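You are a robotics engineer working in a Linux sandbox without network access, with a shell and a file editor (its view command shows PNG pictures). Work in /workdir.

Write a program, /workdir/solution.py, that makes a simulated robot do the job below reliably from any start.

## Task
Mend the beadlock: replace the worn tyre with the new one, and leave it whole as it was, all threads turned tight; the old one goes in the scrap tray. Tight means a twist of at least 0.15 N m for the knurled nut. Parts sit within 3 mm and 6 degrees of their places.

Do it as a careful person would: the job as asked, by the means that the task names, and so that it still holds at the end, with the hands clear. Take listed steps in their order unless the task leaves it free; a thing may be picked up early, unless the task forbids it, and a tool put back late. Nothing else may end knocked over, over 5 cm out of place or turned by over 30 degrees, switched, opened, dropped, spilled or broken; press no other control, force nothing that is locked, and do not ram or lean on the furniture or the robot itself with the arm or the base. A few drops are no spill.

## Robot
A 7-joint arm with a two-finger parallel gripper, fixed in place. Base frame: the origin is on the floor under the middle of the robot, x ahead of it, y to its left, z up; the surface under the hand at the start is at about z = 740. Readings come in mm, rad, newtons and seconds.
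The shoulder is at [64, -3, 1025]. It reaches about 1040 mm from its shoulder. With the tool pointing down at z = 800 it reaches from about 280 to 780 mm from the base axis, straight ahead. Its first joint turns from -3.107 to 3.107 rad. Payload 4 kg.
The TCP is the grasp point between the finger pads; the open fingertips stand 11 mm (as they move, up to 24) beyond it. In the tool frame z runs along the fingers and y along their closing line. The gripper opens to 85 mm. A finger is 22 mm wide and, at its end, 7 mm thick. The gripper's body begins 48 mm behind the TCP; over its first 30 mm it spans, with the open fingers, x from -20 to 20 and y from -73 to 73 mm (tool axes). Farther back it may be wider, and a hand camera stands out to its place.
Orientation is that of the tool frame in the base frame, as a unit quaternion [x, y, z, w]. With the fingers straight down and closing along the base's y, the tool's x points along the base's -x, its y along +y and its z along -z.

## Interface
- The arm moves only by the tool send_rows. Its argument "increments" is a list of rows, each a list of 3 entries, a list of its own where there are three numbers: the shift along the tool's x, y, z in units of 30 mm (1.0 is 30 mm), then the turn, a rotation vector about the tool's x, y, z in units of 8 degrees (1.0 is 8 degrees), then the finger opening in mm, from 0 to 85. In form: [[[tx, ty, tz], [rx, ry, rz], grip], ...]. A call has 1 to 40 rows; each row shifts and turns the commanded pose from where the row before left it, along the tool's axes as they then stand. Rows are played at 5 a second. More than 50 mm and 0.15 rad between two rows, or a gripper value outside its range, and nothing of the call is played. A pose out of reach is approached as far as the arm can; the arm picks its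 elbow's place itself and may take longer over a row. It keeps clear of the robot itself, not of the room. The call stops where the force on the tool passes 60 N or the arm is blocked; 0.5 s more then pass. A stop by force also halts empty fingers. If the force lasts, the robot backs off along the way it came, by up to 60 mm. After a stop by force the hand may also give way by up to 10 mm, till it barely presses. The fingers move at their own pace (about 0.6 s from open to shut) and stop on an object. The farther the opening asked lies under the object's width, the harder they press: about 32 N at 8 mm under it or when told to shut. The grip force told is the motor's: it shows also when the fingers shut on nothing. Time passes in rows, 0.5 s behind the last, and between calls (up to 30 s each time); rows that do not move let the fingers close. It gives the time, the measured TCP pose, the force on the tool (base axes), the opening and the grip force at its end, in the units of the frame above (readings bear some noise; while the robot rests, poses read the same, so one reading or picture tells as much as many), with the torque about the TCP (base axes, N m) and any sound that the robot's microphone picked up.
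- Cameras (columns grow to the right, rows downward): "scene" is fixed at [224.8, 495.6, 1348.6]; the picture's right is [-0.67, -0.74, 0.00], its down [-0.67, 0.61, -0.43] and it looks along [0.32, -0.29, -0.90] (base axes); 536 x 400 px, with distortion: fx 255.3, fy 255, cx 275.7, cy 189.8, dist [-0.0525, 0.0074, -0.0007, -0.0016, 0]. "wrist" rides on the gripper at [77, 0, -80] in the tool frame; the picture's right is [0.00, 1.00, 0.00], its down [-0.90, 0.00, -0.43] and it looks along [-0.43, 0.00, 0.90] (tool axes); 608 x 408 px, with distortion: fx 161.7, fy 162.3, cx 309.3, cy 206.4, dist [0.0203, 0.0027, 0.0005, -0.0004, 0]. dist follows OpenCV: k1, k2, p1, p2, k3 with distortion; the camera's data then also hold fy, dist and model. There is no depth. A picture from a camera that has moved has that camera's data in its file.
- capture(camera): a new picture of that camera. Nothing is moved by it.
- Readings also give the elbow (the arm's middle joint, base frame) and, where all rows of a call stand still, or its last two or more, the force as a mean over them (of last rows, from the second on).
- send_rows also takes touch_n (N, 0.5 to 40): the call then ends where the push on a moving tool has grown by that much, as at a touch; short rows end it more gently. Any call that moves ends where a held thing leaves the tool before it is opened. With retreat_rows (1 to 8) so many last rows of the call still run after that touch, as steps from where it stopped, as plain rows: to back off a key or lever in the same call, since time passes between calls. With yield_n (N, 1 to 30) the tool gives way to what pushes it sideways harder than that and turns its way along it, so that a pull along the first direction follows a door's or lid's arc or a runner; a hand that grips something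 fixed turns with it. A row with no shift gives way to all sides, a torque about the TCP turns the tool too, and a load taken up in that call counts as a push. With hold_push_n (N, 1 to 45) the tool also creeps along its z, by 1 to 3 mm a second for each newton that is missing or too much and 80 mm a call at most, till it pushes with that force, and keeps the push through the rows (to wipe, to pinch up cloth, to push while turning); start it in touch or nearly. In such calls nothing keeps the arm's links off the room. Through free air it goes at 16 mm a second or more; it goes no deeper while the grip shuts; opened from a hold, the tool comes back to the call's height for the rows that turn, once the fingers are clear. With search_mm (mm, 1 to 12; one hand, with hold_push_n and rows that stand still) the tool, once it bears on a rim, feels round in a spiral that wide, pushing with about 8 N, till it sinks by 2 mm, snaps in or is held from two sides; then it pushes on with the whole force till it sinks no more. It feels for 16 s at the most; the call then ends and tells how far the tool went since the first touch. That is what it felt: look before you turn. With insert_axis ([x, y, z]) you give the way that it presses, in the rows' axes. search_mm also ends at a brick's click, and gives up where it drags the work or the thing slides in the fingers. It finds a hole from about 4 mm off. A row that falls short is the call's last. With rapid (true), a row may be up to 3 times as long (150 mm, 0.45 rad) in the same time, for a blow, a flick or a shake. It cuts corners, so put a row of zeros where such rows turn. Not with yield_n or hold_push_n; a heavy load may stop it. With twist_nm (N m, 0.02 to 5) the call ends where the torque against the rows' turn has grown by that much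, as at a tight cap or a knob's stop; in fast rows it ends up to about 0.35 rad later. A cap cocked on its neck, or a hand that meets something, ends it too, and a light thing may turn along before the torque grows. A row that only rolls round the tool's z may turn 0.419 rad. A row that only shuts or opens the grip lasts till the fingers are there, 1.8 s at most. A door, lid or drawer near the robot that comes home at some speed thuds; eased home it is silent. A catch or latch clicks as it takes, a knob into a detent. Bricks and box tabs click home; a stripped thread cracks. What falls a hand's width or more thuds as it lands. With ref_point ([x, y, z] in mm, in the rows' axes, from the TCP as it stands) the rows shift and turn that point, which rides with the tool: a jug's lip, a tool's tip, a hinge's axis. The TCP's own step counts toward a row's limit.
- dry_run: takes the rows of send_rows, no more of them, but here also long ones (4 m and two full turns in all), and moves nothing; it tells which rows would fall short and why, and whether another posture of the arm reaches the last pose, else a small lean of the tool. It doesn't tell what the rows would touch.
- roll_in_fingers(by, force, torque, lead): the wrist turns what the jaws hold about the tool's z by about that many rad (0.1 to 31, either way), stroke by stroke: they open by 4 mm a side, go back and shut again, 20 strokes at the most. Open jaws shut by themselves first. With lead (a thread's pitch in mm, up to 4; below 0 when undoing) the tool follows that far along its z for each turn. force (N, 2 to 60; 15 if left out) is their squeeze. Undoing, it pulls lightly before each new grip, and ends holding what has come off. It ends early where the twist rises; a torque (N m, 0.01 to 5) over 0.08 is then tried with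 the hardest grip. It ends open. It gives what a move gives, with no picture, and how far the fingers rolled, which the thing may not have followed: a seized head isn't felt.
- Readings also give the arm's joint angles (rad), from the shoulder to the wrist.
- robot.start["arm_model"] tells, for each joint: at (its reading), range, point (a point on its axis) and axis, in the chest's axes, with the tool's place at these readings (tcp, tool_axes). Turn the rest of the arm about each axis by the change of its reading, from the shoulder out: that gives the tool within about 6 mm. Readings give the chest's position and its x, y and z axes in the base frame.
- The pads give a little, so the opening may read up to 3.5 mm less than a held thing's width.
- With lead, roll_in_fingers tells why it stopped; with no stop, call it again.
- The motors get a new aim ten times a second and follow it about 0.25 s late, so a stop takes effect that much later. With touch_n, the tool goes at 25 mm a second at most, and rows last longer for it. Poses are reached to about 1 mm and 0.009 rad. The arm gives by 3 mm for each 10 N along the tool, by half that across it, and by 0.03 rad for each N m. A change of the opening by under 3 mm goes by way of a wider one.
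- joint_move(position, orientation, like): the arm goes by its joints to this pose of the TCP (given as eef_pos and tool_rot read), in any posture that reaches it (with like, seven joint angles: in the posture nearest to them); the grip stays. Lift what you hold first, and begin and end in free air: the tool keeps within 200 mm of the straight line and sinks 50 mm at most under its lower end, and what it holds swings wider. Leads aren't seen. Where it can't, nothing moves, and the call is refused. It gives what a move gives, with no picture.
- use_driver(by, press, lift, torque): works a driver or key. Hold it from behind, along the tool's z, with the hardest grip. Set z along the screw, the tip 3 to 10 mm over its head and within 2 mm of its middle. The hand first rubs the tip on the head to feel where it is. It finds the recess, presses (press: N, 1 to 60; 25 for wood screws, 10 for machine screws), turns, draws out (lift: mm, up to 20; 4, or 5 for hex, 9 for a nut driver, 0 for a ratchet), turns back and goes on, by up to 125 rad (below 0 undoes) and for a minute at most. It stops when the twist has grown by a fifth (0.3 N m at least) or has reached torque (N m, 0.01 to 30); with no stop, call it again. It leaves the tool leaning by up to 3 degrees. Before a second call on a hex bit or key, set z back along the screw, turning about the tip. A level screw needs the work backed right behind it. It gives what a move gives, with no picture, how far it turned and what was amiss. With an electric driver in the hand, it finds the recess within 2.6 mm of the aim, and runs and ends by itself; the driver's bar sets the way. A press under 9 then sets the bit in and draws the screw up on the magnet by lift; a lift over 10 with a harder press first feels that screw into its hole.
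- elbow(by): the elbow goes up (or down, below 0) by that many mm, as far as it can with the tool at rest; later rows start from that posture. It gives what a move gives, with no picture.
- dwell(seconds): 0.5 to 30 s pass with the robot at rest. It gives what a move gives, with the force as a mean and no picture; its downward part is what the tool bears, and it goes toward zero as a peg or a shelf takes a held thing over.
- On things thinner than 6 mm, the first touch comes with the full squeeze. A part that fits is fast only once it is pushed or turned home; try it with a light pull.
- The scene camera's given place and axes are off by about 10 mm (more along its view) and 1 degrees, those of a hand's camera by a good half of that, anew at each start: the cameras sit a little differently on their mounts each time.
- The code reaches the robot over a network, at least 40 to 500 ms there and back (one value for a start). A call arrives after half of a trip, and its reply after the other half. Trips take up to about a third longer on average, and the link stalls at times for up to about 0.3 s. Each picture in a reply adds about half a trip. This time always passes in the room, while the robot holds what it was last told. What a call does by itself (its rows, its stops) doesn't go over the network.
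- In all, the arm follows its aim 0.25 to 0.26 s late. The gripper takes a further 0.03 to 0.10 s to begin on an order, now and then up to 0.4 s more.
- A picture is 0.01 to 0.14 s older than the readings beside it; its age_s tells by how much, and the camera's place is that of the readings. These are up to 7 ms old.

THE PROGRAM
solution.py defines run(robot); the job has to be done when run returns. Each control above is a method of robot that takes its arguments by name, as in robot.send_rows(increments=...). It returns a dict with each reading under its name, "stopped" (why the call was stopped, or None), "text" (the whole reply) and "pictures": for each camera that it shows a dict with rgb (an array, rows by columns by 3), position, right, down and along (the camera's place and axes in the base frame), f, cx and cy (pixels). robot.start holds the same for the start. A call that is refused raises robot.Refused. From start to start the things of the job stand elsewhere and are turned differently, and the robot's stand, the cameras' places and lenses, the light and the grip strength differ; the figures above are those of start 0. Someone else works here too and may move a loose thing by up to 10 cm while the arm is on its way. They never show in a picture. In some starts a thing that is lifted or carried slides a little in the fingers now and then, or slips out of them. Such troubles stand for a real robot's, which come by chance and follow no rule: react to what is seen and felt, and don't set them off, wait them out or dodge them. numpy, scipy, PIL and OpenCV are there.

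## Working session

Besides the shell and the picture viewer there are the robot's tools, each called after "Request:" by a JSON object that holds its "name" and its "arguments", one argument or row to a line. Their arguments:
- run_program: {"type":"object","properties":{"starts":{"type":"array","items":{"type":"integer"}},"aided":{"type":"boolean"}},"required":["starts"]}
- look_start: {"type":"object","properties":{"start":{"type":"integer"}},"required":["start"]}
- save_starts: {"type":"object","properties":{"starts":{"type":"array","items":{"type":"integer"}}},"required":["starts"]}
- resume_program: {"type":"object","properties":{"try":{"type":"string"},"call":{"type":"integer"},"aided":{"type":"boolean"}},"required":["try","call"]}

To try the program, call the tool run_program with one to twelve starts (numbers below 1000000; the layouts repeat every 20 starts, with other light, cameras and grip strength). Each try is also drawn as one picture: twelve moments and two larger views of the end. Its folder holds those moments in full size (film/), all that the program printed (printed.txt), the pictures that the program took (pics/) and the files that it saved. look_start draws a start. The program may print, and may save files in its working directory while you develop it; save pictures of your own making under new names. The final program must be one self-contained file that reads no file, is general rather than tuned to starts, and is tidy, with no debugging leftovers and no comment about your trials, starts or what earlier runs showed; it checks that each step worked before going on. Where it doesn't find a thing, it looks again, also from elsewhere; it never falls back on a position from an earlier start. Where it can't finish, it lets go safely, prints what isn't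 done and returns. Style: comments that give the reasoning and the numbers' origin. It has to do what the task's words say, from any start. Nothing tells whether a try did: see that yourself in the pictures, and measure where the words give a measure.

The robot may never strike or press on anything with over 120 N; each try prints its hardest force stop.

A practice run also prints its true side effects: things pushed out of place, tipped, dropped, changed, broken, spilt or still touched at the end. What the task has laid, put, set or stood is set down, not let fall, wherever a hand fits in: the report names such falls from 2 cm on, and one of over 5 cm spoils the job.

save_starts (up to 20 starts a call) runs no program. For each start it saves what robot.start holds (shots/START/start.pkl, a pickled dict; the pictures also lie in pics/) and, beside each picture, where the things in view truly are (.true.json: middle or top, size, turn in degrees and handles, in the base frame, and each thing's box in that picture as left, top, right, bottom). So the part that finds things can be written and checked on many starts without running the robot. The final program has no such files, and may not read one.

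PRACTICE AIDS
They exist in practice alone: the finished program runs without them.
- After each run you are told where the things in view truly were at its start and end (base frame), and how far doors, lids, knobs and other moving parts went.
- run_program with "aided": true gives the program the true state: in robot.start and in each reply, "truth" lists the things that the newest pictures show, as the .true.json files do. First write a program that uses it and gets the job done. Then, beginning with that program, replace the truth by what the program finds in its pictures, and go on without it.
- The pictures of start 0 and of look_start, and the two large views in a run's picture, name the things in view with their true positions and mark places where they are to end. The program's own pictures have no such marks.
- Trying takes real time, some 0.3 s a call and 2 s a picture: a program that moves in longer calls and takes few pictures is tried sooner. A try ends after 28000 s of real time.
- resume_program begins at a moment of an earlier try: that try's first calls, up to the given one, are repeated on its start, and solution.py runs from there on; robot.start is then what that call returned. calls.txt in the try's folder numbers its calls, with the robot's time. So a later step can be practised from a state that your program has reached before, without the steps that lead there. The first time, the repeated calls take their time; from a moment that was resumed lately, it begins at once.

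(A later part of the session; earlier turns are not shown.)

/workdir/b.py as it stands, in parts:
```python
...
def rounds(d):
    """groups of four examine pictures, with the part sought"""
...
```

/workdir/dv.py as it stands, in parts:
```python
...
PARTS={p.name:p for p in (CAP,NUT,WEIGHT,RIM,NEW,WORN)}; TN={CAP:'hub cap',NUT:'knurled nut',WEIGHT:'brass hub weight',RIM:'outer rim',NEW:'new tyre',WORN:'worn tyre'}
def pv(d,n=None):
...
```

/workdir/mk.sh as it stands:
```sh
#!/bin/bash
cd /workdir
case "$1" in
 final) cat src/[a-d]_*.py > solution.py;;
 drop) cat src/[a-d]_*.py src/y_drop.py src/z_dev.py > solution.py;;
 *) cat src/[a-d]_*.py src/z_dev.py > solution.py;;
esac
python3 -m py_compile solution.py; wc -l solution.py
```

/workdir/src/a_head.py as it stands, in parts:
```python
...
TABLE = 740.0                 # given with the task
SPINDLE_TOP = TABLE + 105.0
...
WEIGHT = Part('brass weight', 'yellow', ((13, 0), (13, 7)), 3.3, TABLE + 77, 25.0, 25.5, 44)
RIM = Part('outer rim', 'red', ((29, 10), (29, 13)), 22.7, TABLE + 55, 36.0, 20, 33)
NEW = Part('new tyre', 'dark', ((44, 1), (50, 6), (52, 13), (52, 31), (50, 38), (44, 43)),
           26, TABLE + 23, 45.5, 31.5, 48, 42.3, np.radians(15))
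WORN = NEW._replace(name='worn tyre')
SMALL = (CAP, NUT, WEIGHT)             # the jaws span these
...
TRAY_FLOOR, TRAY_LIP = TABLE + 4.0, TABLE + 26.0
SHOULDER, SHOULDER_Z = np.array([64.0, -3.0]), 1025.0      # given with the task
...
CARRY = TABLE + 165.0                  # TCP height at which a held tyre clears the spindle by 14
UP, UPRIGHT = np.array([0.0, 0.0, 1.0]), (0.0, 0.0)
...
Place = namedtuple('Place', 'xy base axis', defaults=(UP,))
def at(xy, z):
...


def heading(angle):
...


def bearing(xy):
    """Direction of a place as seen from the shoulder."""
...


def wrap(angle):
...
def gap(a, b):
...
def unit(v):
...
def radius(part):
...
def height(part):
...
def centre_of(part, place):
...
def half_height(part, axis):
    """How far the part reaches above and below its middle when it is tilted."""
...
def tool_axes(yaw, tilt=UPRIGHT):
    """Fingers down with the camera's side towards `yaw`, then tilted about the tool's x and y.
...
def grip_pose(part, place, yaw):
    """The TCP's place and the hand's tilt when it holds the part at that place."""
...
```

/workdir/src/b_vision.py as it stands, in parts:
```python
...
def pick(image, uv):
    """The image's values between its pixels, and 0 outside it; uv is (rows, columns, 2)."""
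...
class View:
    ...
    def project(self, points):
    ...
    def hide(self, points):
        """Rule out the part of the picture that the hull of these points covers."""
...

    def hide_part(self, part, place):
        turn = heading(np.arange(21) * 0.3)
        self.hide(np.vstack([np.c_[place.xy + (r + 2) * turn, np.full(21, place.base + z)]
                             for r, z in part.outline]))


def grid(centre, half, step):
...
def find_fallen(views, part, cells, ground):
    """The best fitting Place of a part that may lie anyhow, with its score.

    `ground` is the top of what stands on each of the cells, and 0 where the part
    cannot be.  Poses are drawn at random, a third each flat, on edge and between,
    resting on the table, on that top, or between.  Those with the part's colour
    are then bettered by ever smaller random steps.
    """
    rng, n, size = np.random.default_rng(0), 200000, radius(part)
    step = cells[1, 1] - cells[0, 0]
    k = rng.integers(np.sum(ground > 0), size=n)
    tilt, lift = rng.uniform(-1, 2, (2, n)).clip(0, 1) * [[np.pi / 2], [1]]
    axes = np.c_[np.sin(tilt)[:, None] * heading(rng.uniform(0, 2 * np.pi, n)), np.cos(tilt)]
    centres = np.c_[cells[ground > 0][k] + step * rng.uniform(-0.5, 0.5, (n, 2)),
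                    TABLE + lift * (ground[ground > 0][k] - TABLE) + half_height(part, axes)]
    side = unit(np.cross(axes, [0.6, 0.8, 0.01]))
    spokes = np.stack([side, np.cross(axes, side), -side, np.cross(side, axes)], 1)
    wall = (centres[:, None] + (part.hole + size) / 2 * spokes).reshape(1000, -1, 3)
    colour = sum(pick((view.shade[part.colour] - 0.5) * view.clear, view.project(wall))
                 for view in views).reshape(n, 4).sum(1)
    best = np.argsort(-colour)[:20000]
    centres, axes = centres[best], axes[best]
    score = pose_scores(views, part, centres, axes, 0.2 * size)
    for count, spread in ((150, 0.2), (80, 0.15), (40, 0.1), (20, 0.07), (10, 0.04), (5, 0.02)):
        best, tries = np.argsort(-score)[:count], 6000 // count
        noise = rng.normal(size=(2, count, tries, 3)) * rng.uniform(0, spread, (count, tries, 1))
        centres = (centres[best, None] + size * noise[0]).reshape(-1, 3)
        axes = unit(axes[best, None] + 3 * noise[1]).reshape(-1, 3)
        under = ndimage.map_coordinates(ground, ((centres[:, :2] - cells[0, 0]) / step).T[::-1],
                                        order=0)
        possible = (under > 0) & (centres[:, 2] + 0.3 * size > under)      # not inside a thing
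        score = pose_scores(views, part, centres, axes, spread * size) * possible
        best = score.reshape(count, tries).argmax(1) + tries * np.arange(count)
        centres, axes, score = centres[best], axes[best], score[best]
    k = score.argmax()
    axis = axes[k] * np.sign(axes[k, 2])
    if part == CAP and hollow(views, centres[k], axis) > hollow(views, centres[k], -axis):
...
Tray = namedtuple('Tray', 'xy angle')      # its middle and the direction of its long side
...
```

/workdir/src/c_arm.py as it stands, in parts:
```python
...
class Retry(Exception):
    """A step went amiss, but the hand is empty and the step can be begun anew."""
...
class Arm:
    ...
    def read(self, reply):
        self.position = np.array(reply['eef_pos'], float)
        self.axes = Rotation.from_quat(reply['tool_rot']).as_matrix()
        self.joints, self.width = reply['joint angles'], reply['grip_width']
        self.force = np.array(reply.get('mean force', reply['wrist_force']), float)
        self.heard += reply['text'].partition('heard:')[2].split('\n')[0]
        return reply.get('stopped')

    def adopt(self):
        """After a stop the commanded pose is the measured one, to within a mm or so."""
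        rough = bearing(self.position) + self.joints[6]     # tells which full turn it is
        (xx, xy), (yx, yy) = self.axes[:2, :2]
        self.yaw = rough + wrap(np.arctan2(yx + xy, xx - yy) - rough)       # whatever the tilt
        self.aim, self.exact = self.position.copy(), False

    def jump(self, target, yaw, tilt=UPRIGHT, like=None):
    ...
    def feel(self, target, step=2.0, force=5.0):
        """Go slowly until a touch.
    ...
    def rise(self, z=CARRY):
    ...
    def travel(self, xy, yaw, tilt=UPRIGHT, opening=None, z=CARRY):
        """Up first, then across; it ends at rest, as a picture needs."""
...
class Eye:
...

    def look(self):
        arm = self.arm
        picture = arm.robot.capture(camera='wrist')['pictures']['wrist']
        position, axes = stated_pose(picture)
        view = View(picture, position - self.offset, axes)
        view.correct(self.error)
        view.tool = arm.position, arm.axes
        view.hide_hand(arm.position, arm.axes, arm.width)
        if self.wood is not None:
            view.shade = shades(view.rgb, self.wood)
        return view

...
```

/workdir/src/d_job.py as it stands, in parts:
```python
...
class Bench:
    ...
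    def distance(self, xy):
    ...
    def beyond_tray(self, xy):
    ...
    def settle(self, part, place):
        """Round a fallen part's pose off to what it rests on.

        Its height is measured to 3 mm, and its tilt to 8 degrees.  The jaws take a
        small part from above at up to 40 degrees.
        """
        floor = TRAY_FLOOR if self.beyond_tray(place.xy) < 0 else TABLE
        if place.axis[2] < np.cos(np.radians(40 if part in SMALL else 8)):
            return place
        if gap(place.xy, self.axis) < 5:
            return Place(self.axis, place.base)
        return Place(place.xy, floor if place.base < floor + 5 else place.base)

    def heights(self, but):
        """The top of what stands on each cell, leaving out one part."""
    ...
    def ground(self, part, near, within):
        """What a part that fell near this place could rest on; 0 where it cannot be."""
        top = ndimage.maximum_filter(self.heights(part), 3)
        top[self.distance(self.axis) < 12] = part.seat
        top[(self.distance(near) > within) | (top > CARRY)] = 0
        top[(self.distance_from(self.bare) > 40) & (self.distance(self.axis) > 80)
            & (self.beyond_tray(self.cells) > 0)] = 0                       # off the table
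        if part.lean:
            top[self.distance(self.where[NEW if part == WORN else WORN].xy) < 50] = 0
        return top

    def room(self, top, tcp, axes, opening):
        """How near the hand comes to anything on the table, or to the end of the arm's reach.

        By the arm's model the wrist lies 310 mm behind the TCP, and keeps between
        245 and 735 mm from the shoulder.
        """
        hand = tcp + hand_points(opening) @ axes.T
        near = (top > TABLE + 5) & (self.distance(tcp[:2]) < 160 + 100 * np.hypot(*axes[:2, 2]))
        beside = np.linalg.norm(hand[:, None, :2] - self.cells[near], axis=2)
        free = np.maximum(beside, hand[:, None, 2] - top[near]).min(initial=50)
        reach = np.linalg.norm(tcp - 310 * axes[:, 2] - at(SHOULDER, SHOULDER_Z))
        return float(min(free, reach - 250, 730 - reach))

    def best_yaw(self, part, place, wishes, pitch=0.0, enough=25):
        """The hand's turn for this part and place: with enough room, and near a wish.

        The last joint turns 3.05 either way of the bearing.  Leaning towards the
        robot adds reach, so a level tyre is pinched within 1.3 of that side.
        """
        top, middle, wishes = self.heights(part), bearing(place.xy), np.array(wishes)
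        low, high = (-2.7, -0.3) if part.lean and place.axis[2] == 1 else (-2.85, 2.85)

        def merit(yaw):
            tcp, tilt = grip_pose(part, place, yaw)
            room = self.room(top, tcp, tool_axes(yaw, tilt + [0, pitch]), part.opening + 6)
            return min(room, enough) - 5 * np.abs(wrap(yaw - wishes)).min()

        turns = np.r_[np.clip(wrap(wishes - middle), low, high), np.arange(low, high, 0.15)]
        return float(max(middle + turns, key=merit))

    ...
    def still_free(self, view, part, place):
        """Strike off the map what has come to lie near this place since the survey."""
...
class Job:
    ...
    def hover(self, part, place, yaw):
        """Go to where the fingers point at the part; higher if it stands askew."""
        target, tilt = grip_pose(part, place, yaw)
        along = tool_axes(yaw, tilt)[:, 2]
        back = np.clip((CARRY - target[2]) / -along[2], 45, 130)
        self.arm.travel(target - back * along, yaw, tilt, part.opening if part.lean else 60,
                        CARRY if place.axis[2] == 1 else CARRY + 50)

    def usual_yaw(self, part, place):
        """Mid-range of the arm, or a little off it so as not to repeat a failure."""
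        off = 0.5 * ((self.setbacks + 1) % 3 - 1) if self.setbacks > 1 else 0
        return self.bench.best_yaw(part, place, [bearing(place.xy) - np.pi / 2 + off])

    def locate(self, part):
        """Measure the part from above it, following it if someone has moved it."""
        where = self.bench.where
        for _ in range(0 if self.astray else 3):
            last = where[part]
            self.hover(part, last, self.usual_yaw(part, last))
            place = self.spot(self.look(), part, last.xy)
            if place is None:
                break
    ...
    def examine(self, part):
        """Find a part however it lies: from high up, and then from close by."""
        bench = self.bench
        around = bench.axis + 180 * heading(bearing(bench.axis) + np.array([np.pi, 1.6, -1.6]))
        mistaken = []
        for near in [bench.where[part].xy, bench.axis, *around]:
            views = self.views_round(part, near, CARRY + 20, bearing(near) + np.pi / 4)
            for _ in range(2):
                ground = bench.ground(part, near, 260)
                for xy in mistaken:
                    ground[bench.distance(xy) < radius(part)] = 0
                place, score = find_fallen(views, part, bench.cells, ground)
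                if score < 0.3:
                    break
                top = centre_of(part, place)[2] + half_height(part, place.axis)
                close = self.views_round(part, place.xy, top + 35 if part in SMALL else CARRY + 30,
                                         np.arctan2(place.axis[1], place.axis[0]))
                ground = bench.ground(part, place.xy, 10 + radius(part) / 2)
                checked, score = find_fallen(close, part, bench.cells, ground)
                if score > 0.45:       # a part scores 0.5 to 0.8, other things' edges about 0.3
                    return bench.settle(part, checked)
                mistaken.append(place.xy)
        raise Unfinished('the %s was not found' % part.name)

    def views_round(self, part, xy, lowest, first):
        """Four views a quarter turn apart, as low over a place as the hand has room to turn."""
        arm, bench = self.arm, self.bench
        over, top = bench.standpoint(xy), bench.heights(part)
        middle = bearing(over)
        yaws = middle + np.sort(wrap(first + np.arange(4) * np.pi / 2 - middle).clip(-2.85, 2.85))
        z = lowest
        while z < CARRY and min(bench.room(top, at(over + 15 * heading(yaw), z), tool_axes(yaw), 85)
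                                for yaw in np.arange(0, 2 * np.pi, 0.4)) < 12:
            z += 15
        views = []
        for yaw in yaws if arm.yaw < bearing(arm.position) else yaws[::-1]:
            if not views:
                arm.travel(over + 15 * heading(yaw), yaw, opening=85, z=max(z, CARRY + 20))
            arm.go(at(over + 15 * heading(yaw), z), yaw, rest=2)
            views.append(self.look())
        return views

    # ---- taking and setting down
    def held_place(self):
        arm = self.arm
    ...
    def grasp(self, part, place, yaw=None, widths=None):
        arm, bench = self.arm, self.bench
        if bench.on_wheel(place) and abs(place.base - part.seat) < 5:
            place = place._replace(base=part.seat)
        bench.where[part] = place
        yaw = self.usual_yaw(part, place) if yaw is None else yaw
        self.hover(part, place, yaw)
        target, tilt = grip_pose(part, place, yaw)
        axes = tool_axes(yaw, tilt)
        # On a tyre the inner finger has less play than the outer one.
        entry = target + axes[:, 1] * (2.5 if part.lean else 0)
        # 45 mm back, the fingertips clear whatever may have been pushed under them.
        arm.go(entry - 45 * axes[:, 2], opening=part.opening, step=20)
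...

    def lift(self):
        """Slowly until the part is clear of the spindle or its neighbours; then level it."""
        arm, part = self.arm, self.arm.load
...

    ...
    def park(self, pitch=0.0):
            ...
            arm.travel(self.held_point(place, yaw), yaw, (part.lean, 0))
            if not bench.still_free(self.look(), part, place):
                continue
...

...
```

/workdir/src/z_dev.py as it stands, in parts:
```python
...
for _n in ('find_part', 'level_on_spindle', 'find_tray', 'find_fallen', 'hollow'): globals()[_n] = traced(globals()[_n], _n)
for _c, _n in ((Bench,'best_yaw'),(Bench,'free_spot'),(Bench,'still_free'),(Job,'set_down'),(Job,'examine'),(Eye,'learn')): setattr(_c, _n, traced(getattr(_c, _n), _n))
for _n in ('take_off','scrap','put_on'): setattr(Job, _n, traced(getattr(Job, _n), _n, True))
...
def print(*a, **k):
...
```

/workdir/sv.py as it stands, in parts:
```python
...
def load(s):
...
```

```bash
cd /workdir; python3 - <<'EOF'
import re
def sub(f,a,b):
    s=open(f).read(); assert s.count(a)==1,(f,a,s.count(a)); open(f,'w').write(s.replace(a,b))
V,A,J='src/b_vision.py','src/c_arm.py','src/d_job.py'
sub(V,'''    def hide_part(self, part, place):
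        turn = heading(np.arange(21) * 0.3)
        self.hide(np.vstack([np.c_[place.xy + (r + 2) * turn, np.full(21, place.base + z)]''','''    def hide_part(self, part, place, margin):
        turn = heading(np.arange(21) * 0.3)
        self.hide(np.vstack([np.c_[place.xy + (r + margin) * turn, np.full(21, place.base + z)]''')
sub(V,'''    resting on the table, on that top, or between.  Those with the part's colour
    are then bettered by ever smaller random steps.
    """
    rng, n, size = np.random.default_rng(0), 200000, radius(part)
    step = cells[1, 1] - cells[0, 0]
    k = rng.integers(np.sum(ground > 0), size=n)
    tilt, lift = rng.uniform(-1, 2, (2, n)).clip(0, 1) * [[np.pi / 2], [1]]
    axes = np.c_[np.sin(tilt)[:, None] * heading(rng.uniform(0, 2 * np.pi, n)), np.cos(tilt)]
    centres = np.c_[cells[ground > 0][k] + step * rng.uniform(-0.5, 0.5, (n, 2)),
                    TABLE + lift * (ground[ground > 0][k] - TABLE) + half_height(part, axes)]
    side = unit(np.cross(axes, [0.6, 0.8, 0.01]))
    spokes = np.stack([side, np.cross(axes, side), -side, np.cross(side, axes)], 1)
    wall = (centres[:, None] + (part.hole + size) / 2 * spokes).reshape(1000, -1, 3)
    colour = sum(pick((view.shade[part.colour] - 0.5) * view.clear, view.project(wall))
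                 for view in views).reshape(n, 4).sum(1)
    best = np.argsort(-colour)[:20000]
''','''    resting on the table, on that top, or between.  Those with the part's colour,
    and less of it around, are then bettered by ever smaller random steps.
    """
    rng, n, size = np.random.default_rng(0), 200000, radius(part)
    step, spindle = cells[1, 1] - cells[0, 0], ground == SPINDLE_TOP
    odds = np.where(spindle, 50, ground > 0)           # a few cells, but a likely place
    k = np.unravel_index(rng.choice(odds.size, n, p=odds.ravel() / odds.sum()), odds.shape)
    tilt, lift = rng.uniform(-1, 2, (2, n)).clip(0, 1) * [[np.pi / 2], [1]]
    axes = np.c_[np.sin(tilt)[:, None] * heading(rng.uniform(0, 2 * np.pi, n)), np.cos(tilt)]
    lowest = np.where(spindle[k], part.seat, TABLE)
    centres = np.c_[cells[k] + step * rng.uniform(-0.5, 0.5, (n, 2)),
                    lowest + lift * (ground[k] - lowest) + half_height(part, axes)]
    side = unit(np.cross(axes, [0.6, 0.8, 0.01]))
    spokes = np.stack([side, np.cross(axes, side), -side, np.cross(side, axes)], 1)
    around = np.c_[heading(np.arange(4) * np.pi / 2), np.zeros(4)]
    on, off = [sum(pick((view.shade[part.colour] - 0.5) * view.clear,
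                        view.project((centres[:, None] + marks).reshape(1000, -1, 3)))
                   for view in views).reshape(n, 4).sum(1)
               for marks in ((part.hole + size) / 2 * spokes, 1.7 * size * around)]
    best = np.argsort(off / 3 - on)[:20000]
    solid = np.where(spindle, part.seat, ground)
''')
sub(V,'''        under = ndimage.map_coordinates(ground, (''','''        under = ndimage.map_coordinates(solid, (''')
sub(J,'''        top = ndimage.maximum_filter(self.heights(part), 3)
        top[self.distance(self.axis) < 12] = part.seat
''','''        top = ndimage.maximum_filter(self.heights(part), 3)
''')
sub(A,'''        return reply.get('stopped')
''','''        return reply.get('stopped') or ('out of reach' if 'out of reach' in reply['text'] else None)
''')
sub(A,'''        self.aim, self.exact = self.position.copy(), False
''','''        tilt = Rotation.from_matrix(tool_axes(self.yaw).T @ self.axes).as_rotvec()[:2]
        if gap(tilt, self.tilt) > 0.05:                     # stopped on the way to a new tilt
            self.tilt = tilt
        self.aim, self.exact = self.position.copy(), False
''')
sub(J,'''        By the arm's model the wrist lies 310 mm behind the TCP, and keeps between
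        245 and 735 mm from the shoulder.
        """''','''        By the arm's model the wrist lies 310 mm behind the TCP, at the end of links
        of 421 and 314 mm.  It keeps 245 mm from the shoulder, and bends by 2.04 at
        most; there 0.01 counts as a mm.
        """''')
sub(J,'''        reach = np.linalg.norm(tcp - 310 * axes[:, 2] - at(SHOULDER, SHOULDER_Z))
        return float(min(free, reach - 250, 730 - reach))
''','''        wrist = tcp - 310 * axes[:, 2] - at(SHOULDER, SHOULDER_Z)
        reach = np.linalg.norm(wrist)
        dip = np.arccos(np.clip((reach ** 2 + 314 ** 2 - 421 ** 2) / (2 * 314 * reach), -1, 1))
        forearm = Rotation.from_rotvec(dip * unit(np.cross(UP, wrist))).apply(wrist / reach)
        bend = np.arccos(forearm @ axes[:, 2])
        return float(min(free, reach - 250, 730 - reach, 100 * (2.04 - bend)))
''')
EOF
cat > c.py <<'EOF'
from b import *
import time
from multiprocessing import Pool
class B(Bench):
    def __init__(s,d,V):
        b=pickle.load(open('runs/%s/bench.pk'%d,'rb')); s.axis=b['axis']; s.bare=b['bare']; s.leaflet=b['leaflet']; s.cells=grid(s.axis,340,4.0)
        T={}
        for f in sorted(glob.glob('runs/%s/p*.pkl'%d)):
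            if int(f[-7:-4])<=V: T.update({t['name']:t for t in pickle.load(open(f,'rb'))['truth'] if 'centre' in t})
        s.T=T; t=T['scrap tray']; s.tray=Tray(np.array(t['centre'][:2],float),np.radians(t['yaw']))
        s.where={p:Place(np.array(T[TN[p]]['centre'][:2],float),T[TN[p]]['centre'][2]-(11 if p==RIM else height(p)/2)) for p in TN}
def one(a):
    d,(nm,pics,old)=a; part=PARTS[nm]; V=[pv(d,n) for n in pics]; b=B(d,pics[-1]); t=b.T[TN[part]]
    near=np.mean([v.position[:2] for v in V],0)
    t0=time.process_time(); pl,sc=find_fallen(V,part,b.cells,b.ground(part,near,260)); t0=time.process_time()-t0
    c=centre_of(part,pl)+(4.5*pl.axis if part==RIM else 0)
    return '%s %d %-12s r%3d z%d t%3d d%3d h%3d| err %s t%3.0f %.2f (old %s) %.0fs'%(d[4:],pics[0],nm,gap(t['centre'],b.axis),t['centre'][2],t['tilt'],gap(near,t['centre']),V[0].position[2]-t['centre'][2],np.round(c-t['centre']).astype(int),np.degrees(np.arccos(pl.axis[2])),sc,old.split(') ')[1][:4],t0)
if __name__=='__main__':
    cv2.setNumThreads(1); C=[]
    for s,ks in ((0,[0,1,2]),(1,[0,1,4,6]),(2,[2,4]),(3,[0,1,2,4,6,8,9]),(4,[0,4,8]),(5,[-2])):
        d='031_start%d'%s; R=rounds(d); C+=[(d,R[k]) for k in ks]
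    with Pool(2) as P: print('\n'.join(P.map(one,C)))
EOF
OMP_NUM_THREADS=1 python3 c.py
```

```text
start0 83 outer rim    r  0 z806 t  0 d  0 h206| err [1 0 1] t  1 0.61 (old 0.61) 7s
start0 93 outer rim    r  0 z806 t  0 d  0 h216| err [0 0 1] t  1 0.61 (old 0.61) 7s
start0 139 worn tyre    r  6 z791 t 14 d 67 h220| err [-1  0 -2] t 14 0.51 (old 0.51) 6s
start1 51 knurled nut  r 24 z820 t 41 d  9 h173| err [0 0 2] t 40 0.59 (old 0.59) 7s
start1 60 knurled nut  r 24 z820 t 41 d  1 h118| err [0 0 2] t 41 0.58 (old 0.58) 7s
start1 107 brass weight r  2 z843 t 38 d 57 h150| err [-1 -1  3] t 44 0.60 (old 0.46) 7s
start1 126 brass weight r  2 z843 t 38 d167 h 35| err [  20 -122  -63] t 86 0.43 (old 0.32) 6s
start2 96 brass weight r  0 z820 t  0 d  0 h187| err [0 0 1] t 22 0.38 (old 0.48) 6s
start2 115 brass weight r  0 z820 t  0 d164 h 74| err [219  47 -51] t 85 0.44 (old 0.30) 6s
start3 30 hub cap      r  0 z844 t  0 d 25 h169| err [0 0 2] t  8 0.63 (old 0.63) 4s
start3 39 hub cap      r  0 z844 t  0 d  0 h133| err [0 0 1] t  5 0.62 (old 0.62) 4s
start3 80 knurled nut  r 84 z745 t  0 d  3 h268| err [0 0 0] t  1 0.67 (old 0.67) 6s
start3 126 brass weight r 91 z743 t  0 d 28 h270| err [0 0 1] t  8 0.68 (old 0.68) 7s
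start3 198 worn tyre    r  1 z785 t  0 d  0 h227| err [ 0  0 -3] t  1 0.48 (old 0.48) 6s
start3 280 outer rim    r132 z751 t  0 d 78 h262| err [ 0  0 -2] t  3 0.48 (old 0.48) 6s
start3 290 outer rim    r132 z751 t  0 d 25 h272| err [0 0 0] t  2 0.37 (old 0.37) 6s
start4 30 hub cap      r122 z748 t 90 d 38 h247| err [0 0 2] t 86 0.78 (old 0.78) 3s
start4 114 brass weight r 35 z811 t  0 d 61 h185| err [0 0 1] t  7 0.66 (old 0.66) 6s
start4 207 worn tyre    r 79 z793 t 90 d179 h203| err [ 1  0 -2] t 84 0.45 (old 0.45) 7s
start5 162 outer rim    r 17 z829 t 59 d 78 h170| err [0 1 1] t 59 0.63 (old 0.63) 7s
```

```bash
cd /workdir; python3 - <<'EOF'
def sub(f,a,b):
    s=open(f).read(); assert s.count(a)==1,(f,a,s.count(a)); open(f,'w').write(s.replace(a,b))
V,A,J='src/b_vision.py','src/c_arm.py','src/d_job.py'
sub(J,'''        if part.lean:
            top[self.distance(self.where[NEW if part == WORN else WORN].xy) < 50] = 0
''','''        if part.lean:                  # look-alikes: the other tyre, the tray's yellow walls
            top[self.distance(self.where[NEW if part == WORN else WORN].xy) < 50] = 0
        if part == WEIGHT:
            top[np.abs(self.beyond_tray(self.cells) + 5) < 15] = 0
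''')
sub('c.py','''    near=np.mean(''','''    if os.environ.get('H'):
        for v in V: v.hide(np.array([at(b.axis,z) for z in (part.seat+height(part)+3,SPINDLE_TOP-float(os.environ['H']))]))
    near=np.mean(''')
sub('c.py',"((0,[0,1,2]),(1,[0,1,4,6]),(2,[2,4]),(3,[0,1,2,4,6,8,9]),(4,[0,4,8]),(5,[-2]))","((0,[0,2]),(1,[4,6]),(2,[2,4]),(3,[0,1]))")
EOF
OMP_NUM_THREADS=1 python3 c.py; H=0 OMP_NUM_THREADS=1 python3 c.py
```

```text
start0 83 outer rim    r  0 z806 t  0 d  0 h206| err [1 0 1] t  1 0.61 (old 0.61) 6s
start0 139 worn tyre    r  6 z791 t 14 d 67 h220| err [-1  0 -2] t 14 0.51 (old 0.51) 6s
start1 107 brass weight r  2 z843 t 38 d 57 h150| err [-1 -1  3] t 44 0.60 (old 0.46) 7s
start1 126 brass weight r  2 z843 t 38 d167 h 35| err [ 146 -162  -98] t 34 0.37 (old 0.32) 7s
start2 96 brass weight r  0 z820 t  0 d  0 h187| err [0 0 1] t 22 0.38 (old 0.48) 7s
start2 115 brass weight r  0 z820 t  0 d164 h 74| err [ 84 139 -78] t 41 0.36 (old 0.30) 7s
start3 30 hub cap      r  0 z844 t  0 d 25 h169| err [0 0 2] t  8 0.63 (old 0.63) 4s
start3 39 hub cap      r  0 z844 t  0 d  0 h133| err [0 0 1] t  5 0.62 (old 0.62) 4s
start0 83 outer rim    r  0 z806 t  0 d  0 h206| err [1 0 1] t  1 0.62 (old 0.61) 7s
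start0 139 worn tyre    r  6 z791 t 14 d 67 h220| err [-1  0 -2] t 14 0.52 (old 0.51) 7s
start1 107 brass weight r  2 z843 t 38 d 57 h150| err [ 0 -1  2] t 45 0.62 (old 0.46) 7s
start1 126 brass weight r  2 z843 t 38 d167 h 35| err [ 146 -162  -98] t 34 0.37 (old 0.32) 7s
start2 96 brass weight r  0 z820 t  0 d  0 h187| err [0 0 2] t 36 0.49 (old 0.48) 7s
start2 115 brass weight r  0 z820 t  0 d164 h 74| err [ 84 139 -78] t 41 0.36 (old 0.30) 7s
start3 30 hub cap      r  0 z844 t  0 d 25 h169| err [0 0 2] t  8 0.63 (old 0.63) 4s
start3 39 hub cap      r  0 z844 t  0 d  0 h133| err [ 0  0 -1] t  5 0.62 (old 0.62) 4s
```

```bash
cd /workdir; python3 - <<'EOF'
def sub(f,a,b):
    s=open(f).read(); assert s.count(a)==1,(f,a,s.count(a)); open(f,'w').write(s.replace(a,b))
V,A,J='src/b_vision.py','src/c_arm.py','src/d_job.py'
sub(J,'''        small part from above at up to 40 degrees.
        """
        floor = TRAY_FLOOR if self.beyond_tray(place.xy) < 0 else TABLE
        if place.axis[2] < np.cos(np.radians(40 if part in SMALL else 8)):
            return place
        if gap(place.xy, self.axis) < 5:
            return Place(self.axis, place.base)
        return Place(place.xy, floor if place.base < floor + 5 else place.base)
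''','''        small part from above at up to 40 degrees, and on its seat it can't be tilted.
        """
        floor = TRAY_FLOOR if self.beyond_tray(place.xy) < 0 else TABLE
        level = place.axis[2] > np.cos(np.radians(40 if part in SMALL else 8))
        if gap(place.xy, self.axis) < 5 and (level or part in SMALL and place.base < part.seat + 4):
            return Place(self.axis, place.base)
        if level:
            return Place(place.xy, floor if place.base < floor + 5 else place.base)
        return place
''')
sub(J,'''        """The hand's turn for this part and place: with enough room, and near a wish.

        The last joint turns 3.05 either way of the bearing.  Leaning towards the
        robot adds reach, so a level tyre is pinched within 1.3 of that side.
        """
        top, middle, wishes = self.heights(part), bearing(place.xy), np.array(wishes)
        low, high = (-2.7, -0.3) if part.lean and place.axis[2] == 1 else (-2.85, 2.85)
''','''        """The hand's turn for this part and place: with enough room, and near a wish.

        The last joint turns 3.05 either way of the bearing.
        """
        top, middle, wishes = self.heights(part), bearing(place.xy), np.array(wishes)
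''')
sub(J,'''        turns = np.r_[np.clip(wrap(wishes - middle), low, high), np.arange(low, high, 0.15)]''',
'''        turns = np.r_[np.clip(wrap(wishes - middle), -2.85, 2.85), np.linspace(-2.85, 2.85, 39)]''')
sub(J,'''    def look(self):
        view, arm = self.eye.look(), self.arm
        if arm.load:
            view.hide_part(arm.load, self.held_place())
        return view
''','''    def look(self, margin=2):
        view, arm = self.eye.look(), self.arm
        if arm.load:
            view.hide_part(arm.load, self.held_place(), margin)
        return view
''')
sub(J,'''            if not bench.still_free(self.look(), part, place):''','''            if not bench.still_free(self.look(margin=12), part, place):    # it may have slid''')
sub(J,'''        """Mid-range of the arm, or a little off it so as not to repeat a failure."""
        off = 0.5 * ((self.setbacks + 1) % 3 - 1) if self.setbacks > 1 else 0
        return self.bench.best_yaw(part, place, [bearing(place.xy) - np.pi / 2 + off])
''','''        """Mid-range of the arm, or a little off it so as not to repeat a failure.

        That pinches a tyre on the robot's side, where the hand's lean adds reach.
        One that hangs on the spindle is pinched where its hole leaves most room.
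        """
        wish = bearing(place.xy) - np.pi / 2
        mouth = place.xy + height(part) / 2 * place.axis[:2] - self.bench.axis
        if part.lean and 0 < np.linalg.norm(mouth) < radius(part):
            wish = np.arctan2(mouth[1], mouth[0]) + np.pi / 2
        off = 0.5 * ((self.setbacks + 1) % 3 - 1) if self.setbacks > 1 else 0
        return self.bench.best_yaw(part, place, [wish + off])
''')
sub(J,'''                close = self.views_round(part, place.xy, top + 35 if part in SMALL else CARRY + 30,
                                         np.arctan2(place.axis[1], place.axis[0]))''','''                close = self.views_round(part, place.xy, top + 20 + radius(part),
                                         np.arctan2(place.axis[1], place.axis[0]))''')
sub(J,'''                if score > 0.45:       # a part scores 0.5 to 0.8, other things' edges about 0.3''',
'''                if score > 0.4:        # a part scores 0.45 to 0.8, other things' edges about 0.3''')
sub(J,'''            views.append(self.look())
        return views
''','''            views.append(self.look())
            views[-1].hide([at(bench.axis, part.seat + height(part) + 3),
                            at(bench.axis, SPINDLE_TOP)])
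        return views
''')
sub(J,'''        self.hover(part, place, yaw)
        target, tilt = grip_pose(part, place, yaw)
        axes = tool_axes(yaw, tilt)
''','''        target, tilt = grip_pose(part, place, yaw)
        axes = tool_axes(yaw, tilt)
        if part.lean and (place.axis[2] < 0.35         # over 70 degrees
                          or bench.room(bench.heights(part), target, axes, part.opening) < 0):
            self.push_over(part, place)
            raise Retry('it stood too steeply for a grip')
        self.hover(part, place, yaw)
''')
sub(J,'''    def lift(self):
''','''    def push_over(self, part, place):
        """Ease a tyre over by its top with the shut fingers, away from the wheel at first."""
        arm, way = self.arm, unit(place.axis[:2])
        if (way @ (place.xy - self.bench.axis) < 0) == (self.setbacks < 4):
            way = -way
        z = centre_of(part, place)[2] + half_height(part, place.axis) + 6      # the tips 18 lower
        arm.travel(place.xy - 65 * way, bearing(place.xy) - np.pi / 2, opening=0, z=CARRY + 30)
        arm.feel(at(arm.aim, z), step=5)
        arm.feel(at(place.xy + 30 * way, arm.aim[2]), step=3, force=10)
        arm.rise(CARRY + 30)

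    def lift(self):
''')
EOF
sed -i "s/(Job,'examine'),/(Job,'examine'),(Job,'push_over'),/" src/z_dev.py; ./mk.sh drop
```

```text
1532 solution.py
```

```bash
cd /workdir; python3 - <<'EOF'
def sub(f,a,b):
    s=open(f).read(); assert s.count(a)==1,(f,a,s.count(a)); open(f,'w').write(s.replace(a,b))
sub('src/d_job.py','''        if part.lean and (place.axis[2] < 0.35         # over 70 degrees
                          or bench.room(bench.heights(part), target, axes, part.opening) < 0):
''','''        in_reach = bench.room(bench.heights(part), target, axes, part.opening) >= 0
        if part.lean and place.axis[2] < (0.35 if in_reach else 1):        # 0.35 is 70 degrees
''')
EOF
./mk.sh drop
```

```text
1532 solution.py
```

Request:
{"name": "run_program", "arguments": {
  "starts": [0,1,2,3,4,5,6,7],
  "aided": true
}}

```text
start 0: the program ran to its end; ended at 1091 s after 432 calls; force stops 0; side effects: none; picture: runs/032_start0/film.png
truly, at the start (base frame, mm): inner rim middle [330.0, 517.0, 772.0], turned 0.0 degrees; new tyre middle [197.0, 461.0, 762.0], turned 83.0 degrees; outer rim middle [330.0, 517.0, 806.0], turned 0.0 degrees; knurled nut middle [330.0, 517.0, 830.0], turned 0.0 degrees; hub cap middle [330.0, 517.0, 842.0], turned 0.0 degrees; worn tyre middle [330.0, 517.0, 785.0], turned 0.0 degrees; scrap tray top [503.0, 573.0, 744.0], turned 35.0 degrees
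truly, at the end (base frame, mm): inner rim middle [330.0, 517.0, 772.0], turned 0.0 degrees; new tyre middle [343.0, 517.0, 790.0], turned 78.0 degrees; outer rim middle [258.0, 352.0, 751.0], turned -1.0 degrees; brass hub weight middle [227.0, 577.0, 743.0], turned 41.0 degrees; knurled nut middle [387.0, 408.0, 745.0], turned 81.0 degrees; hub cap middle [322.0, 402.0, 746.0], turned 53.0 degrees; worn tyre middle [506.0, 574.0, 766.0], turned 10.0 degrees; scrap tray top [503.0, 573.0, 744.0], turned 35.0 degrees; scrap tray middle [503.0, 573.0, 753.0], turned 35.0 degrees; green jerry can middle [694.0, 567.0, 764.0], turned -7.0 degrees; sand ladder middle [720.0, 371.0, 752.0], turned 0.0 degrees; red jerry can middle [760.0, 560.0, 764.0], turned 4.0 degrees; leaflet middle [407.0, 851.0, 873.0], turned 10.0 degrees; blue jerry can middle [760.0, 617.0, 764.0], turned 9.0 degrees
hub cap: it lies badly; laying it flat
hub cap: it lies badly; laying it flat
hub cap: it lies badly; laying it flat
hub cap: it lies badly; laying it flat
hub cap: it lies badly; laying it flat
hub cap: it lies badly; laying it flat
hub cap: it lies badly; laying it flat
hub cap: it lies badly; laying it flat
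new tyre: it lies badly; laying it flat
Stopped: the arm was out of reach.  Not done: put on the new tyre, put on the outer rim, put on the brass weight, put on the knurled nut, put on the hub cap.

start 1: the program ran to its end; ended at 4709 s after 601 calls; force stops 0; side effects: none; picture: runs/032_start1/film.png
truly, at the start (base frame, mm): inner rim middle [417.0, -430.0, 772.0], turned -90.0 degrees; new tyre middle [455.0, -267.0, 762.0], turned 5.0 degrees; outer rim middle [417.0, -430.0, 806.0], turned -90.0 degrees; knurled nut middle [417.0, -430.0, 830.0], turned -90.0 degrees; hub cap middle [417.0, -430.0, 842.0], turned -90.0 degrees; worn tyre middle [417.0, -430.0, 785.0], turned -90.0 degrees; scrap tray top [474.0, -613.0, 744.0], turned -55.0 degrees
truly, at the end (base frame, mm): inner rim middle [417.0, -430.0, 772.0], turned -94.0 degrees; new tyre middle [417.0, -431.0, 785.0], turned -16.0 degrees; outer rim middle [418.0, -430.0, 806.0], turned -92.0 degrees; knurled nut middle [417.0, -429.0, 829.0], turned 161.0 degrees; hub cap middle [321.0, -502.0, 746.0], turned -89.0 degrees; worn tyre middle [481.0, -627.0, 766.0], turned -119.0 degrees; scrap tray top [478.0, -622.0, 744.0], turned -55.0 degrees; scrap tray middle [478.0, -622.0, 753.0], turned -55.0 degrees; leaflet middle [705.0, -442.0, 873.0], turned -92.0 degrees; green jerry can middle [467.0, -794.0, 764.0], turned -97.0 degrees; thumb nut middle [397.0, -807.0, 748.0], turned -90.0 degrees; sand ladder middle [333.0, -820.0, 752.0], turned -90.0 degrees; ladder rest middle [302.0, -820.0, 745.0], turned -90.0 degrees
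hub cap: it lies badly; laying it flat
outer rim: it lies badly; laying it flat
Stopped: the knurled nut failed time and again.  Not done: put on the knurled nut, put on the hub cap.

start 2: the program ran to its end; ended at 1795 s after 673 calls; force stops 0; side effects: none; picture: runs/032_start2/film.png
truly, at the start (base frame, mm): new tyre middle [136.0, 694.0, 762.0], turned -175.0 degrees; outer rim middle [230.0, 567.0, 806.0], turned 0.0 degrees; knurled nut middle [230.0, 567.0, 830.0], turned 0.0 degrees; hub cap middle [230.0, 567.0, 842.0], turned 0.0 degrees; worn tyre middle [230.0, 567.0, 785.0], turned 0.0 degrees; scrap tray top [398.0, 659.0, 744.0], turned 34.0 degrees
truly, at the end (base frame, mm): inner rim middle [231.0, 567.0, 772.0], turned 6.0 degrees; new tyre middle [231.0, 568.0, 785.0], turned 177.0 degrees; outer rim middle [231.0, 567.0, 806.0], turned -13.0 degrees; knurled nut middle [230.0, 567.0, 829.0], turned -146.0 degrees; hub cap middle [230.0, 567.0, 842.0], turned -77.0 degrees; worn tyre middle [401.0, 660.0, 766.0], turned 13.0 degrees; scrap tray top [397.0, 659.0, 744.0], turned 34.0 degrees; scrap tray middle [397.0, 659.0, 753.0], turned 34.0 degrees; leaflet middle [336.0, 889.0, 873.0], turned 1.0 degrees; green jerry can middle [594.0, 617.0, 764.0], turned -7.0 degrees; thumb nut middle [607.0, 547.0, 748.0], turned 0.0 degrees; sand ladder middle [620.0, 483.0, 752.0], turned 0.0 degrees
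hub cap: it lies badly; laying it flat
hub cap: it lies badly; laying it flat
hub cap: it lies badly; laying it flat
brass weight: it lies badly; laying it flat
brass weight: it lies badly; laying it flat
brass weight: it lies badly; laying it flat
The new tyre is on, the wheel is whole and tight, the worn tyre is in the tray.

start 3: the program ran to its end; ended at 768 s after 292 calls; force stops 0; side effects: none; picture: runs/032_start3/film.png
truly, at the start (base frame, mm): inner rim middle [417.0, -330.0, 772.0], turned -90.0 degrees; new tyre middle [472.0, -186.0, 762.0], turned -95.0 degrees; outer rim middle [417.0, -330.0, 806.0], turned -90.0 degrees; brass hub weight middle [417.0, -330.0, 820.0], turned -90.0 degrees; knurled nut middle [417.0, -330.0, 830.0], turned -90.0 degrees; hub cap middle [417.0, -330.0, 842.0], turned -90.0 degrees; worn tyre middle [417.0, -330.0, 785.0], turned -90.0 degrees; scrap tray top [359.0, -487.0, 744.0], turned -96.0 degrees; red fuse middle [509.0, 179.0, 756.0], turned -90.0 degrees; narrow terminal plug middle [565.0, 183.0, 758.0], turned -90.0 degrees; relay middle [619.0, 187.0, 761.0], turned -90.0 degrees; fuse holder middle [567.0, 217.0, 747.0], turned -90.0 degrees; blue fuse middle [509.0, 255.0, 756.0], turned -90.0 degrees; wide terminal plug middle [565.0, 243.0, 758.0], turned -90.0 degrees; radio module middle [619.0, 245.0, 754.0], turned -90.0 degrees
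truly, at the end (base frame, mm): inner rim middle [417.0, -330.0, 772.0], turned -88.0 degrees; new tyre middle [418.0, -331.0, 785.0], turned -114.0 degrees; outer rim middle [501.0, -334.0, 751.0], turned 11.0 degrees; brass hub weight middle [434.0, -121.0, 743.0], turned 78.0 degrees; knurled nut middle [303.0, -325.0, 745.0], turned -97.0 degrees; hub cap middle [489.0, -425.0, 746.0], turned 15.0 degrees; worn tyre middle [357.0, -488.0, 766.0], turned -98.0 degrees; scrap tray top [358.0, -487.0, 744.0], turned -96.0 degrees; scrap tray middle [358.0, -487.0, 753.0], turned -96.0 degrees; sand ladder middle [271.0, -720.0, 752.0], turned -90.0 degrees; sand ladder middle [333.0, -720.0, 752.0], turned -90.0 degrees; ladder rest middle [302.0, -720.0, 745.0], turned -90.0 degrees; green jerry can middle [467.0, -694.0, 764.0], turned -97.0 degrees; blue jerry can middle [517.0, -760.0, 764.0], turned -81.0 degrees
knurled nut: it lies badly; laying it flat
Stopped: the outer rim was not found.  Not done: put on the outer rim, put on the brass weight, put on the knurled nut, put on the hub cap.

start 4: the program ran to its end; ended at 1821 s after 728 calls; force stops 0; side effects: none; picture: runs/032_start4/film.png
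truly, at the start (base frame, mm): new tyre middle [180.0, 515.0, 762.0], turned 168.0 degrees; outer rim middle [330.0, 467.0, 806.0], turned 0.0 degrees; knurled nut middle [330.0, 467.0, 830.0], turned 0.0 degrees; hub cap middle [330.0, 467.0, 842.0], turned 0.0 degrees; worn tyre middle [330.0, 467.0, 785.0], turned 0.0 degrees; scrap tray top [486.0, 518.0, 744.0], turned 9.0 degrees; red fuse middle [-179.0, 559.0, 756.0], turned 0.0 degrees; narrow terminal plug middle [-183.0, 615.0, 758.0], turned 0.0 degrees
truly, at the end (base frame, mm): inner rim middle [330.0, 467.0, 772.0], turned 0.0 degrees; new tyre middle [331.0, 467.0, 785.0], turned 151.0 degrees; outer rim middle [330.0, 467.0, 806.0], turned 6.0 degrees; knurled nut middle [330.0, 467.0, 829.0], turned -110.0 degrees; hub cap middle [329.0, 443.0, 814.0], turned 4.0 degrees; worn tyre middle [486.0, 516.0, 766.0], turned 93.0 degrees; scrap tray top [484.0, 518.0, 744.0], turned 9.0 degrees; scrap tray middle [484.0, 518.0, 753.0], turned 9.0 degrees; leaflet middle [385.0, 761.0, 873.0], turned 7.0 degrees; green jerry can middle [694.0, 517.0, 764.0], turned -7.0 degrees; thumb nut middle [707.0, 447.0, 748.0], turned 0.0 degrees; sand ladder middle [720.0, 383.0, 752.0], turned 0.0 degrees; ladder rest middle [720.0, 352.0, 745.0], turned 0.0 degrees; sand ladder middle [720.0, 321.0, 752.0], turned 0.0 degrees
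knurled nut: it lies badly; laying it flat
knurled nut: it lies badly; laying it flat
knurled nut: it lies badly; laying it flat
knurled nut: it lies badly; laying it flat
hub cap: it lies badly; laying it flat
hub cap: it lies badly; laying it flat
hub cap: it lies badly; laying it flat
hub cap: it lies badly; laying it flat
hub cap: it lies badly; laying it flat
hub cap: it lies badly; laying it flat
hub cap: it lies badly; laying it flat
Stopped: the hub cap failed time and again.  Not done: put on the hub cap.

start 5: the program ran to its end; ended at 4284 s after 578 calls; force stops 0; side effects: none; picture: runs/032_start5/film.png
truly, at the start (base frame, mm): new tyre middle [278.0, 477.0, 762.0], turned 26.0 degrees; outer rim middle [430.0, 517.0, 806.0], turned 0.0 degrees; brass hub weight middle [430.0, 517.0, 820.0], turned 0.0 degrees; knurled nut middle [430.0, 517.0, 830.0], turned 0.0 degrees; hub cap middle [430.0, 517.0, 842.0], turned 0.0 degrees; worn tyre middle [430.0, 517.0, 785.0], turned 0.0 degrees; scrap tray top [594.0, 423.0, 744.0], turned 5.0 degrees
truly, at the end (base frame, mm): inner rim middle [430.0, 517.0, 772.0], turned -5.0 degrees; new tyre middle [430.0, 517.0, 785.0], turned 12.0 degrees; outer rim middle [430.0, 517.0, 806.0], turned 18.0 degrees; knurled nut middle [430.0, 516.0, 829.0], turned -104.0 degrees; hub cap middle [430.0, 397.0, 746.0], turned -17.0 degrees; worn tyre middle [595.0, 423.0, 766.0], turned -12.0 degrees; scrap tray top [594.0, 423.0, 744.0], turned 5.0 degrees; scrap tray middle [594.0, 423.0, 753.0], turned 5.0 degrees; leaflet middle [475.0, 791.0, 873.0], turned -3.0 degrees; green jerry can middle [794.0, 567.0, 764.0], turned -7.0 degrees; thumb nut middle [807.0, 497.0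, 748.0], turned 0.0 degrees; sand ladder middle [820.0, 433.0, 752.0], turned 0.0 degrees; ladder rest middle [820.0, 402.0, 745.0], turned 0.0 degrees
hub cap: it lies badly; laying it flat
outer rim: it lies badly; laying it flat
Stopped: the knurled nut failed time and again.  Not done: put on the knurled nut, put on the hub cap.

start 6: the program ran to its end; ended at 568 s after 183 calls; force stops 0; side effects: none; picture: runs/032_start6/film.png
truly, at the start (base frame, mm): inner rim middle [330.0, 467.0, 772.0], turned 0.0 degrees; new tyre middle [201.0, 462.0, 762.0], turned 179.0 degrees; outer rim middle [330.0, 467.0, 806.0], turned 0.0 degrees; knurled nut middle [330.0, 467.0, 830.0], turned 0.0 degrees; hub cap middle [330.0, 467.0, 842.0], turned 0.0 degrees; worn tyre middle [330.0, 467.0, 785.0], turned 0.0 degrees; scrap tray top [526.0, 480.0, 744.0], turned 14.0 degrees; leaflet middle [391.0, 701.0, 873.0], turned -6.0 degrees
truly, at the end (base frame, mm): inner rim middle [330.0, 467.0, 772.0], turned 0.0 degrees; new tyre middle [201.0, 462.0, 762.0], turned 179.0 degrees; outer rim middle [444.0, 383.0, 751.0], turned 110.0 degrees; brass hub weight middle [398.0, 367.0, 743.0], turned 37.0 degrees; knurled nut middle [262.0, 366.0, 745.0], turned 100.0 degrees; hub cap middle [327.0, 364.0, 746.0], turned 2.0 degrees; worn tyre middle [330.0, 467.0, 785.0], turned 0.0 degrees; scrap tray top [534.0, 483.0, 744.0], turned 18.0 degrees; scrap tray middle [534.0, 483.0, 753.0], turned 18.0 degrees; sand ladder middle [720.0, 383.0, 752.0], turned 0.0 degrees; sand ladder middle [720.0, 321.0, 752.0], turned 0.0 degrees; thumb nut middle [707.0, 447.0, 748.0], turned 0.0 degrees; ladder rest middle [720.0, 352.0, 745.0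], turned 0.0 degrees; green jerry can middle [694.0, 517.0, 764.0], turned -7.0 degrees; thumb nut middle [765.0, 447.0, 748.0], turned 0.0 degrees; red jerry can middle [760.0, 510.0, 764.0], turned 4.0 degrees
Stopped: the outer rim was not found.  Not done: take off the outer rim, put the worn tyre in the scrap tray, put on the new tyre, put on the outer rim, put on the brass weight, put on the knurled nut, put on the hub cap.

start 7: the program ran to its end; ended at 799 s after 300 calls; force stops 0; side effects: none; picture: runs/032_start7/film.png
truly, at the start (base frame, mm): inner rim middle [330.0, 567.0, 772.0], turned 0.0 degrees; new tyre middle [119.0, 613.0, 762.0], turned 69.0 degrees; outer rim middle [330.0, 567.0, 806.0], turned 0.0 degrees; knurled nut middle [330.0, 567.0, 830.0], turned 0.0 degrees; hub cap middle [330.0, 567.0, 842.0], turned 0.0 degrees; worn tyre middle [330.0, 567.0, 785.0], turned 0.0 degrees; scrap tray top [527.0, 577.0, 744.0], turned 13.0 degrees
truly, at the end (base frame, mm): inner rim middle [331.0, 567.0, 772.0], turned -4.0 degrees; new tyre middle [331.0, 567.0, 785.0], turned 49.0 degrees; outer rim middle [273.0, 519.0, 751.0], turned -18.0 degrees; brass hub weight middle [391.0, 395.0, 743.0], turned -42.0 degrees; knurled nut middle [218.0, 523.0, 745.0], turned 88.0 degrees; hub cap middle [331.0, 447.0, 746.0], turned -27.0 degrees; worn tyre middle [528.0, 577.0, 766.0], turned -13.0 degrees; scrap tray top [527.0, 577.0, 744.0], turned 13.0 degrees; scrap tray middle [527.0, 577.0, 753.0], turned 13.0 degrees; thumb nut middle [707.0, 547.0, 748.0], turned 0.0 degrees; sand ladder middle [720.0, 483.0, 752.0], turned 0.0 degrees; green jerry can middle [694.0, 617.0, 764.0], turned -7.0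 degrees; ladder rest middle [720.0, 452.0, 745.0], turned 0.0 degrees; sand ladder middle [720.0, 421.0, 752.0], turned 0.0 degrees; thumb nut middle [765.0, 547.0, 748.0], turned 0.0 degrees; red jerry can middle [760.0, 610.0, 764.0], turned 4.0 degrees
brass weight: it lies badly; laying it flat
Stopped: the outer rim was not found.  Not done: put on the outer rim, put on the brass weight, put on the knurled nut, put on the hub cap.
```

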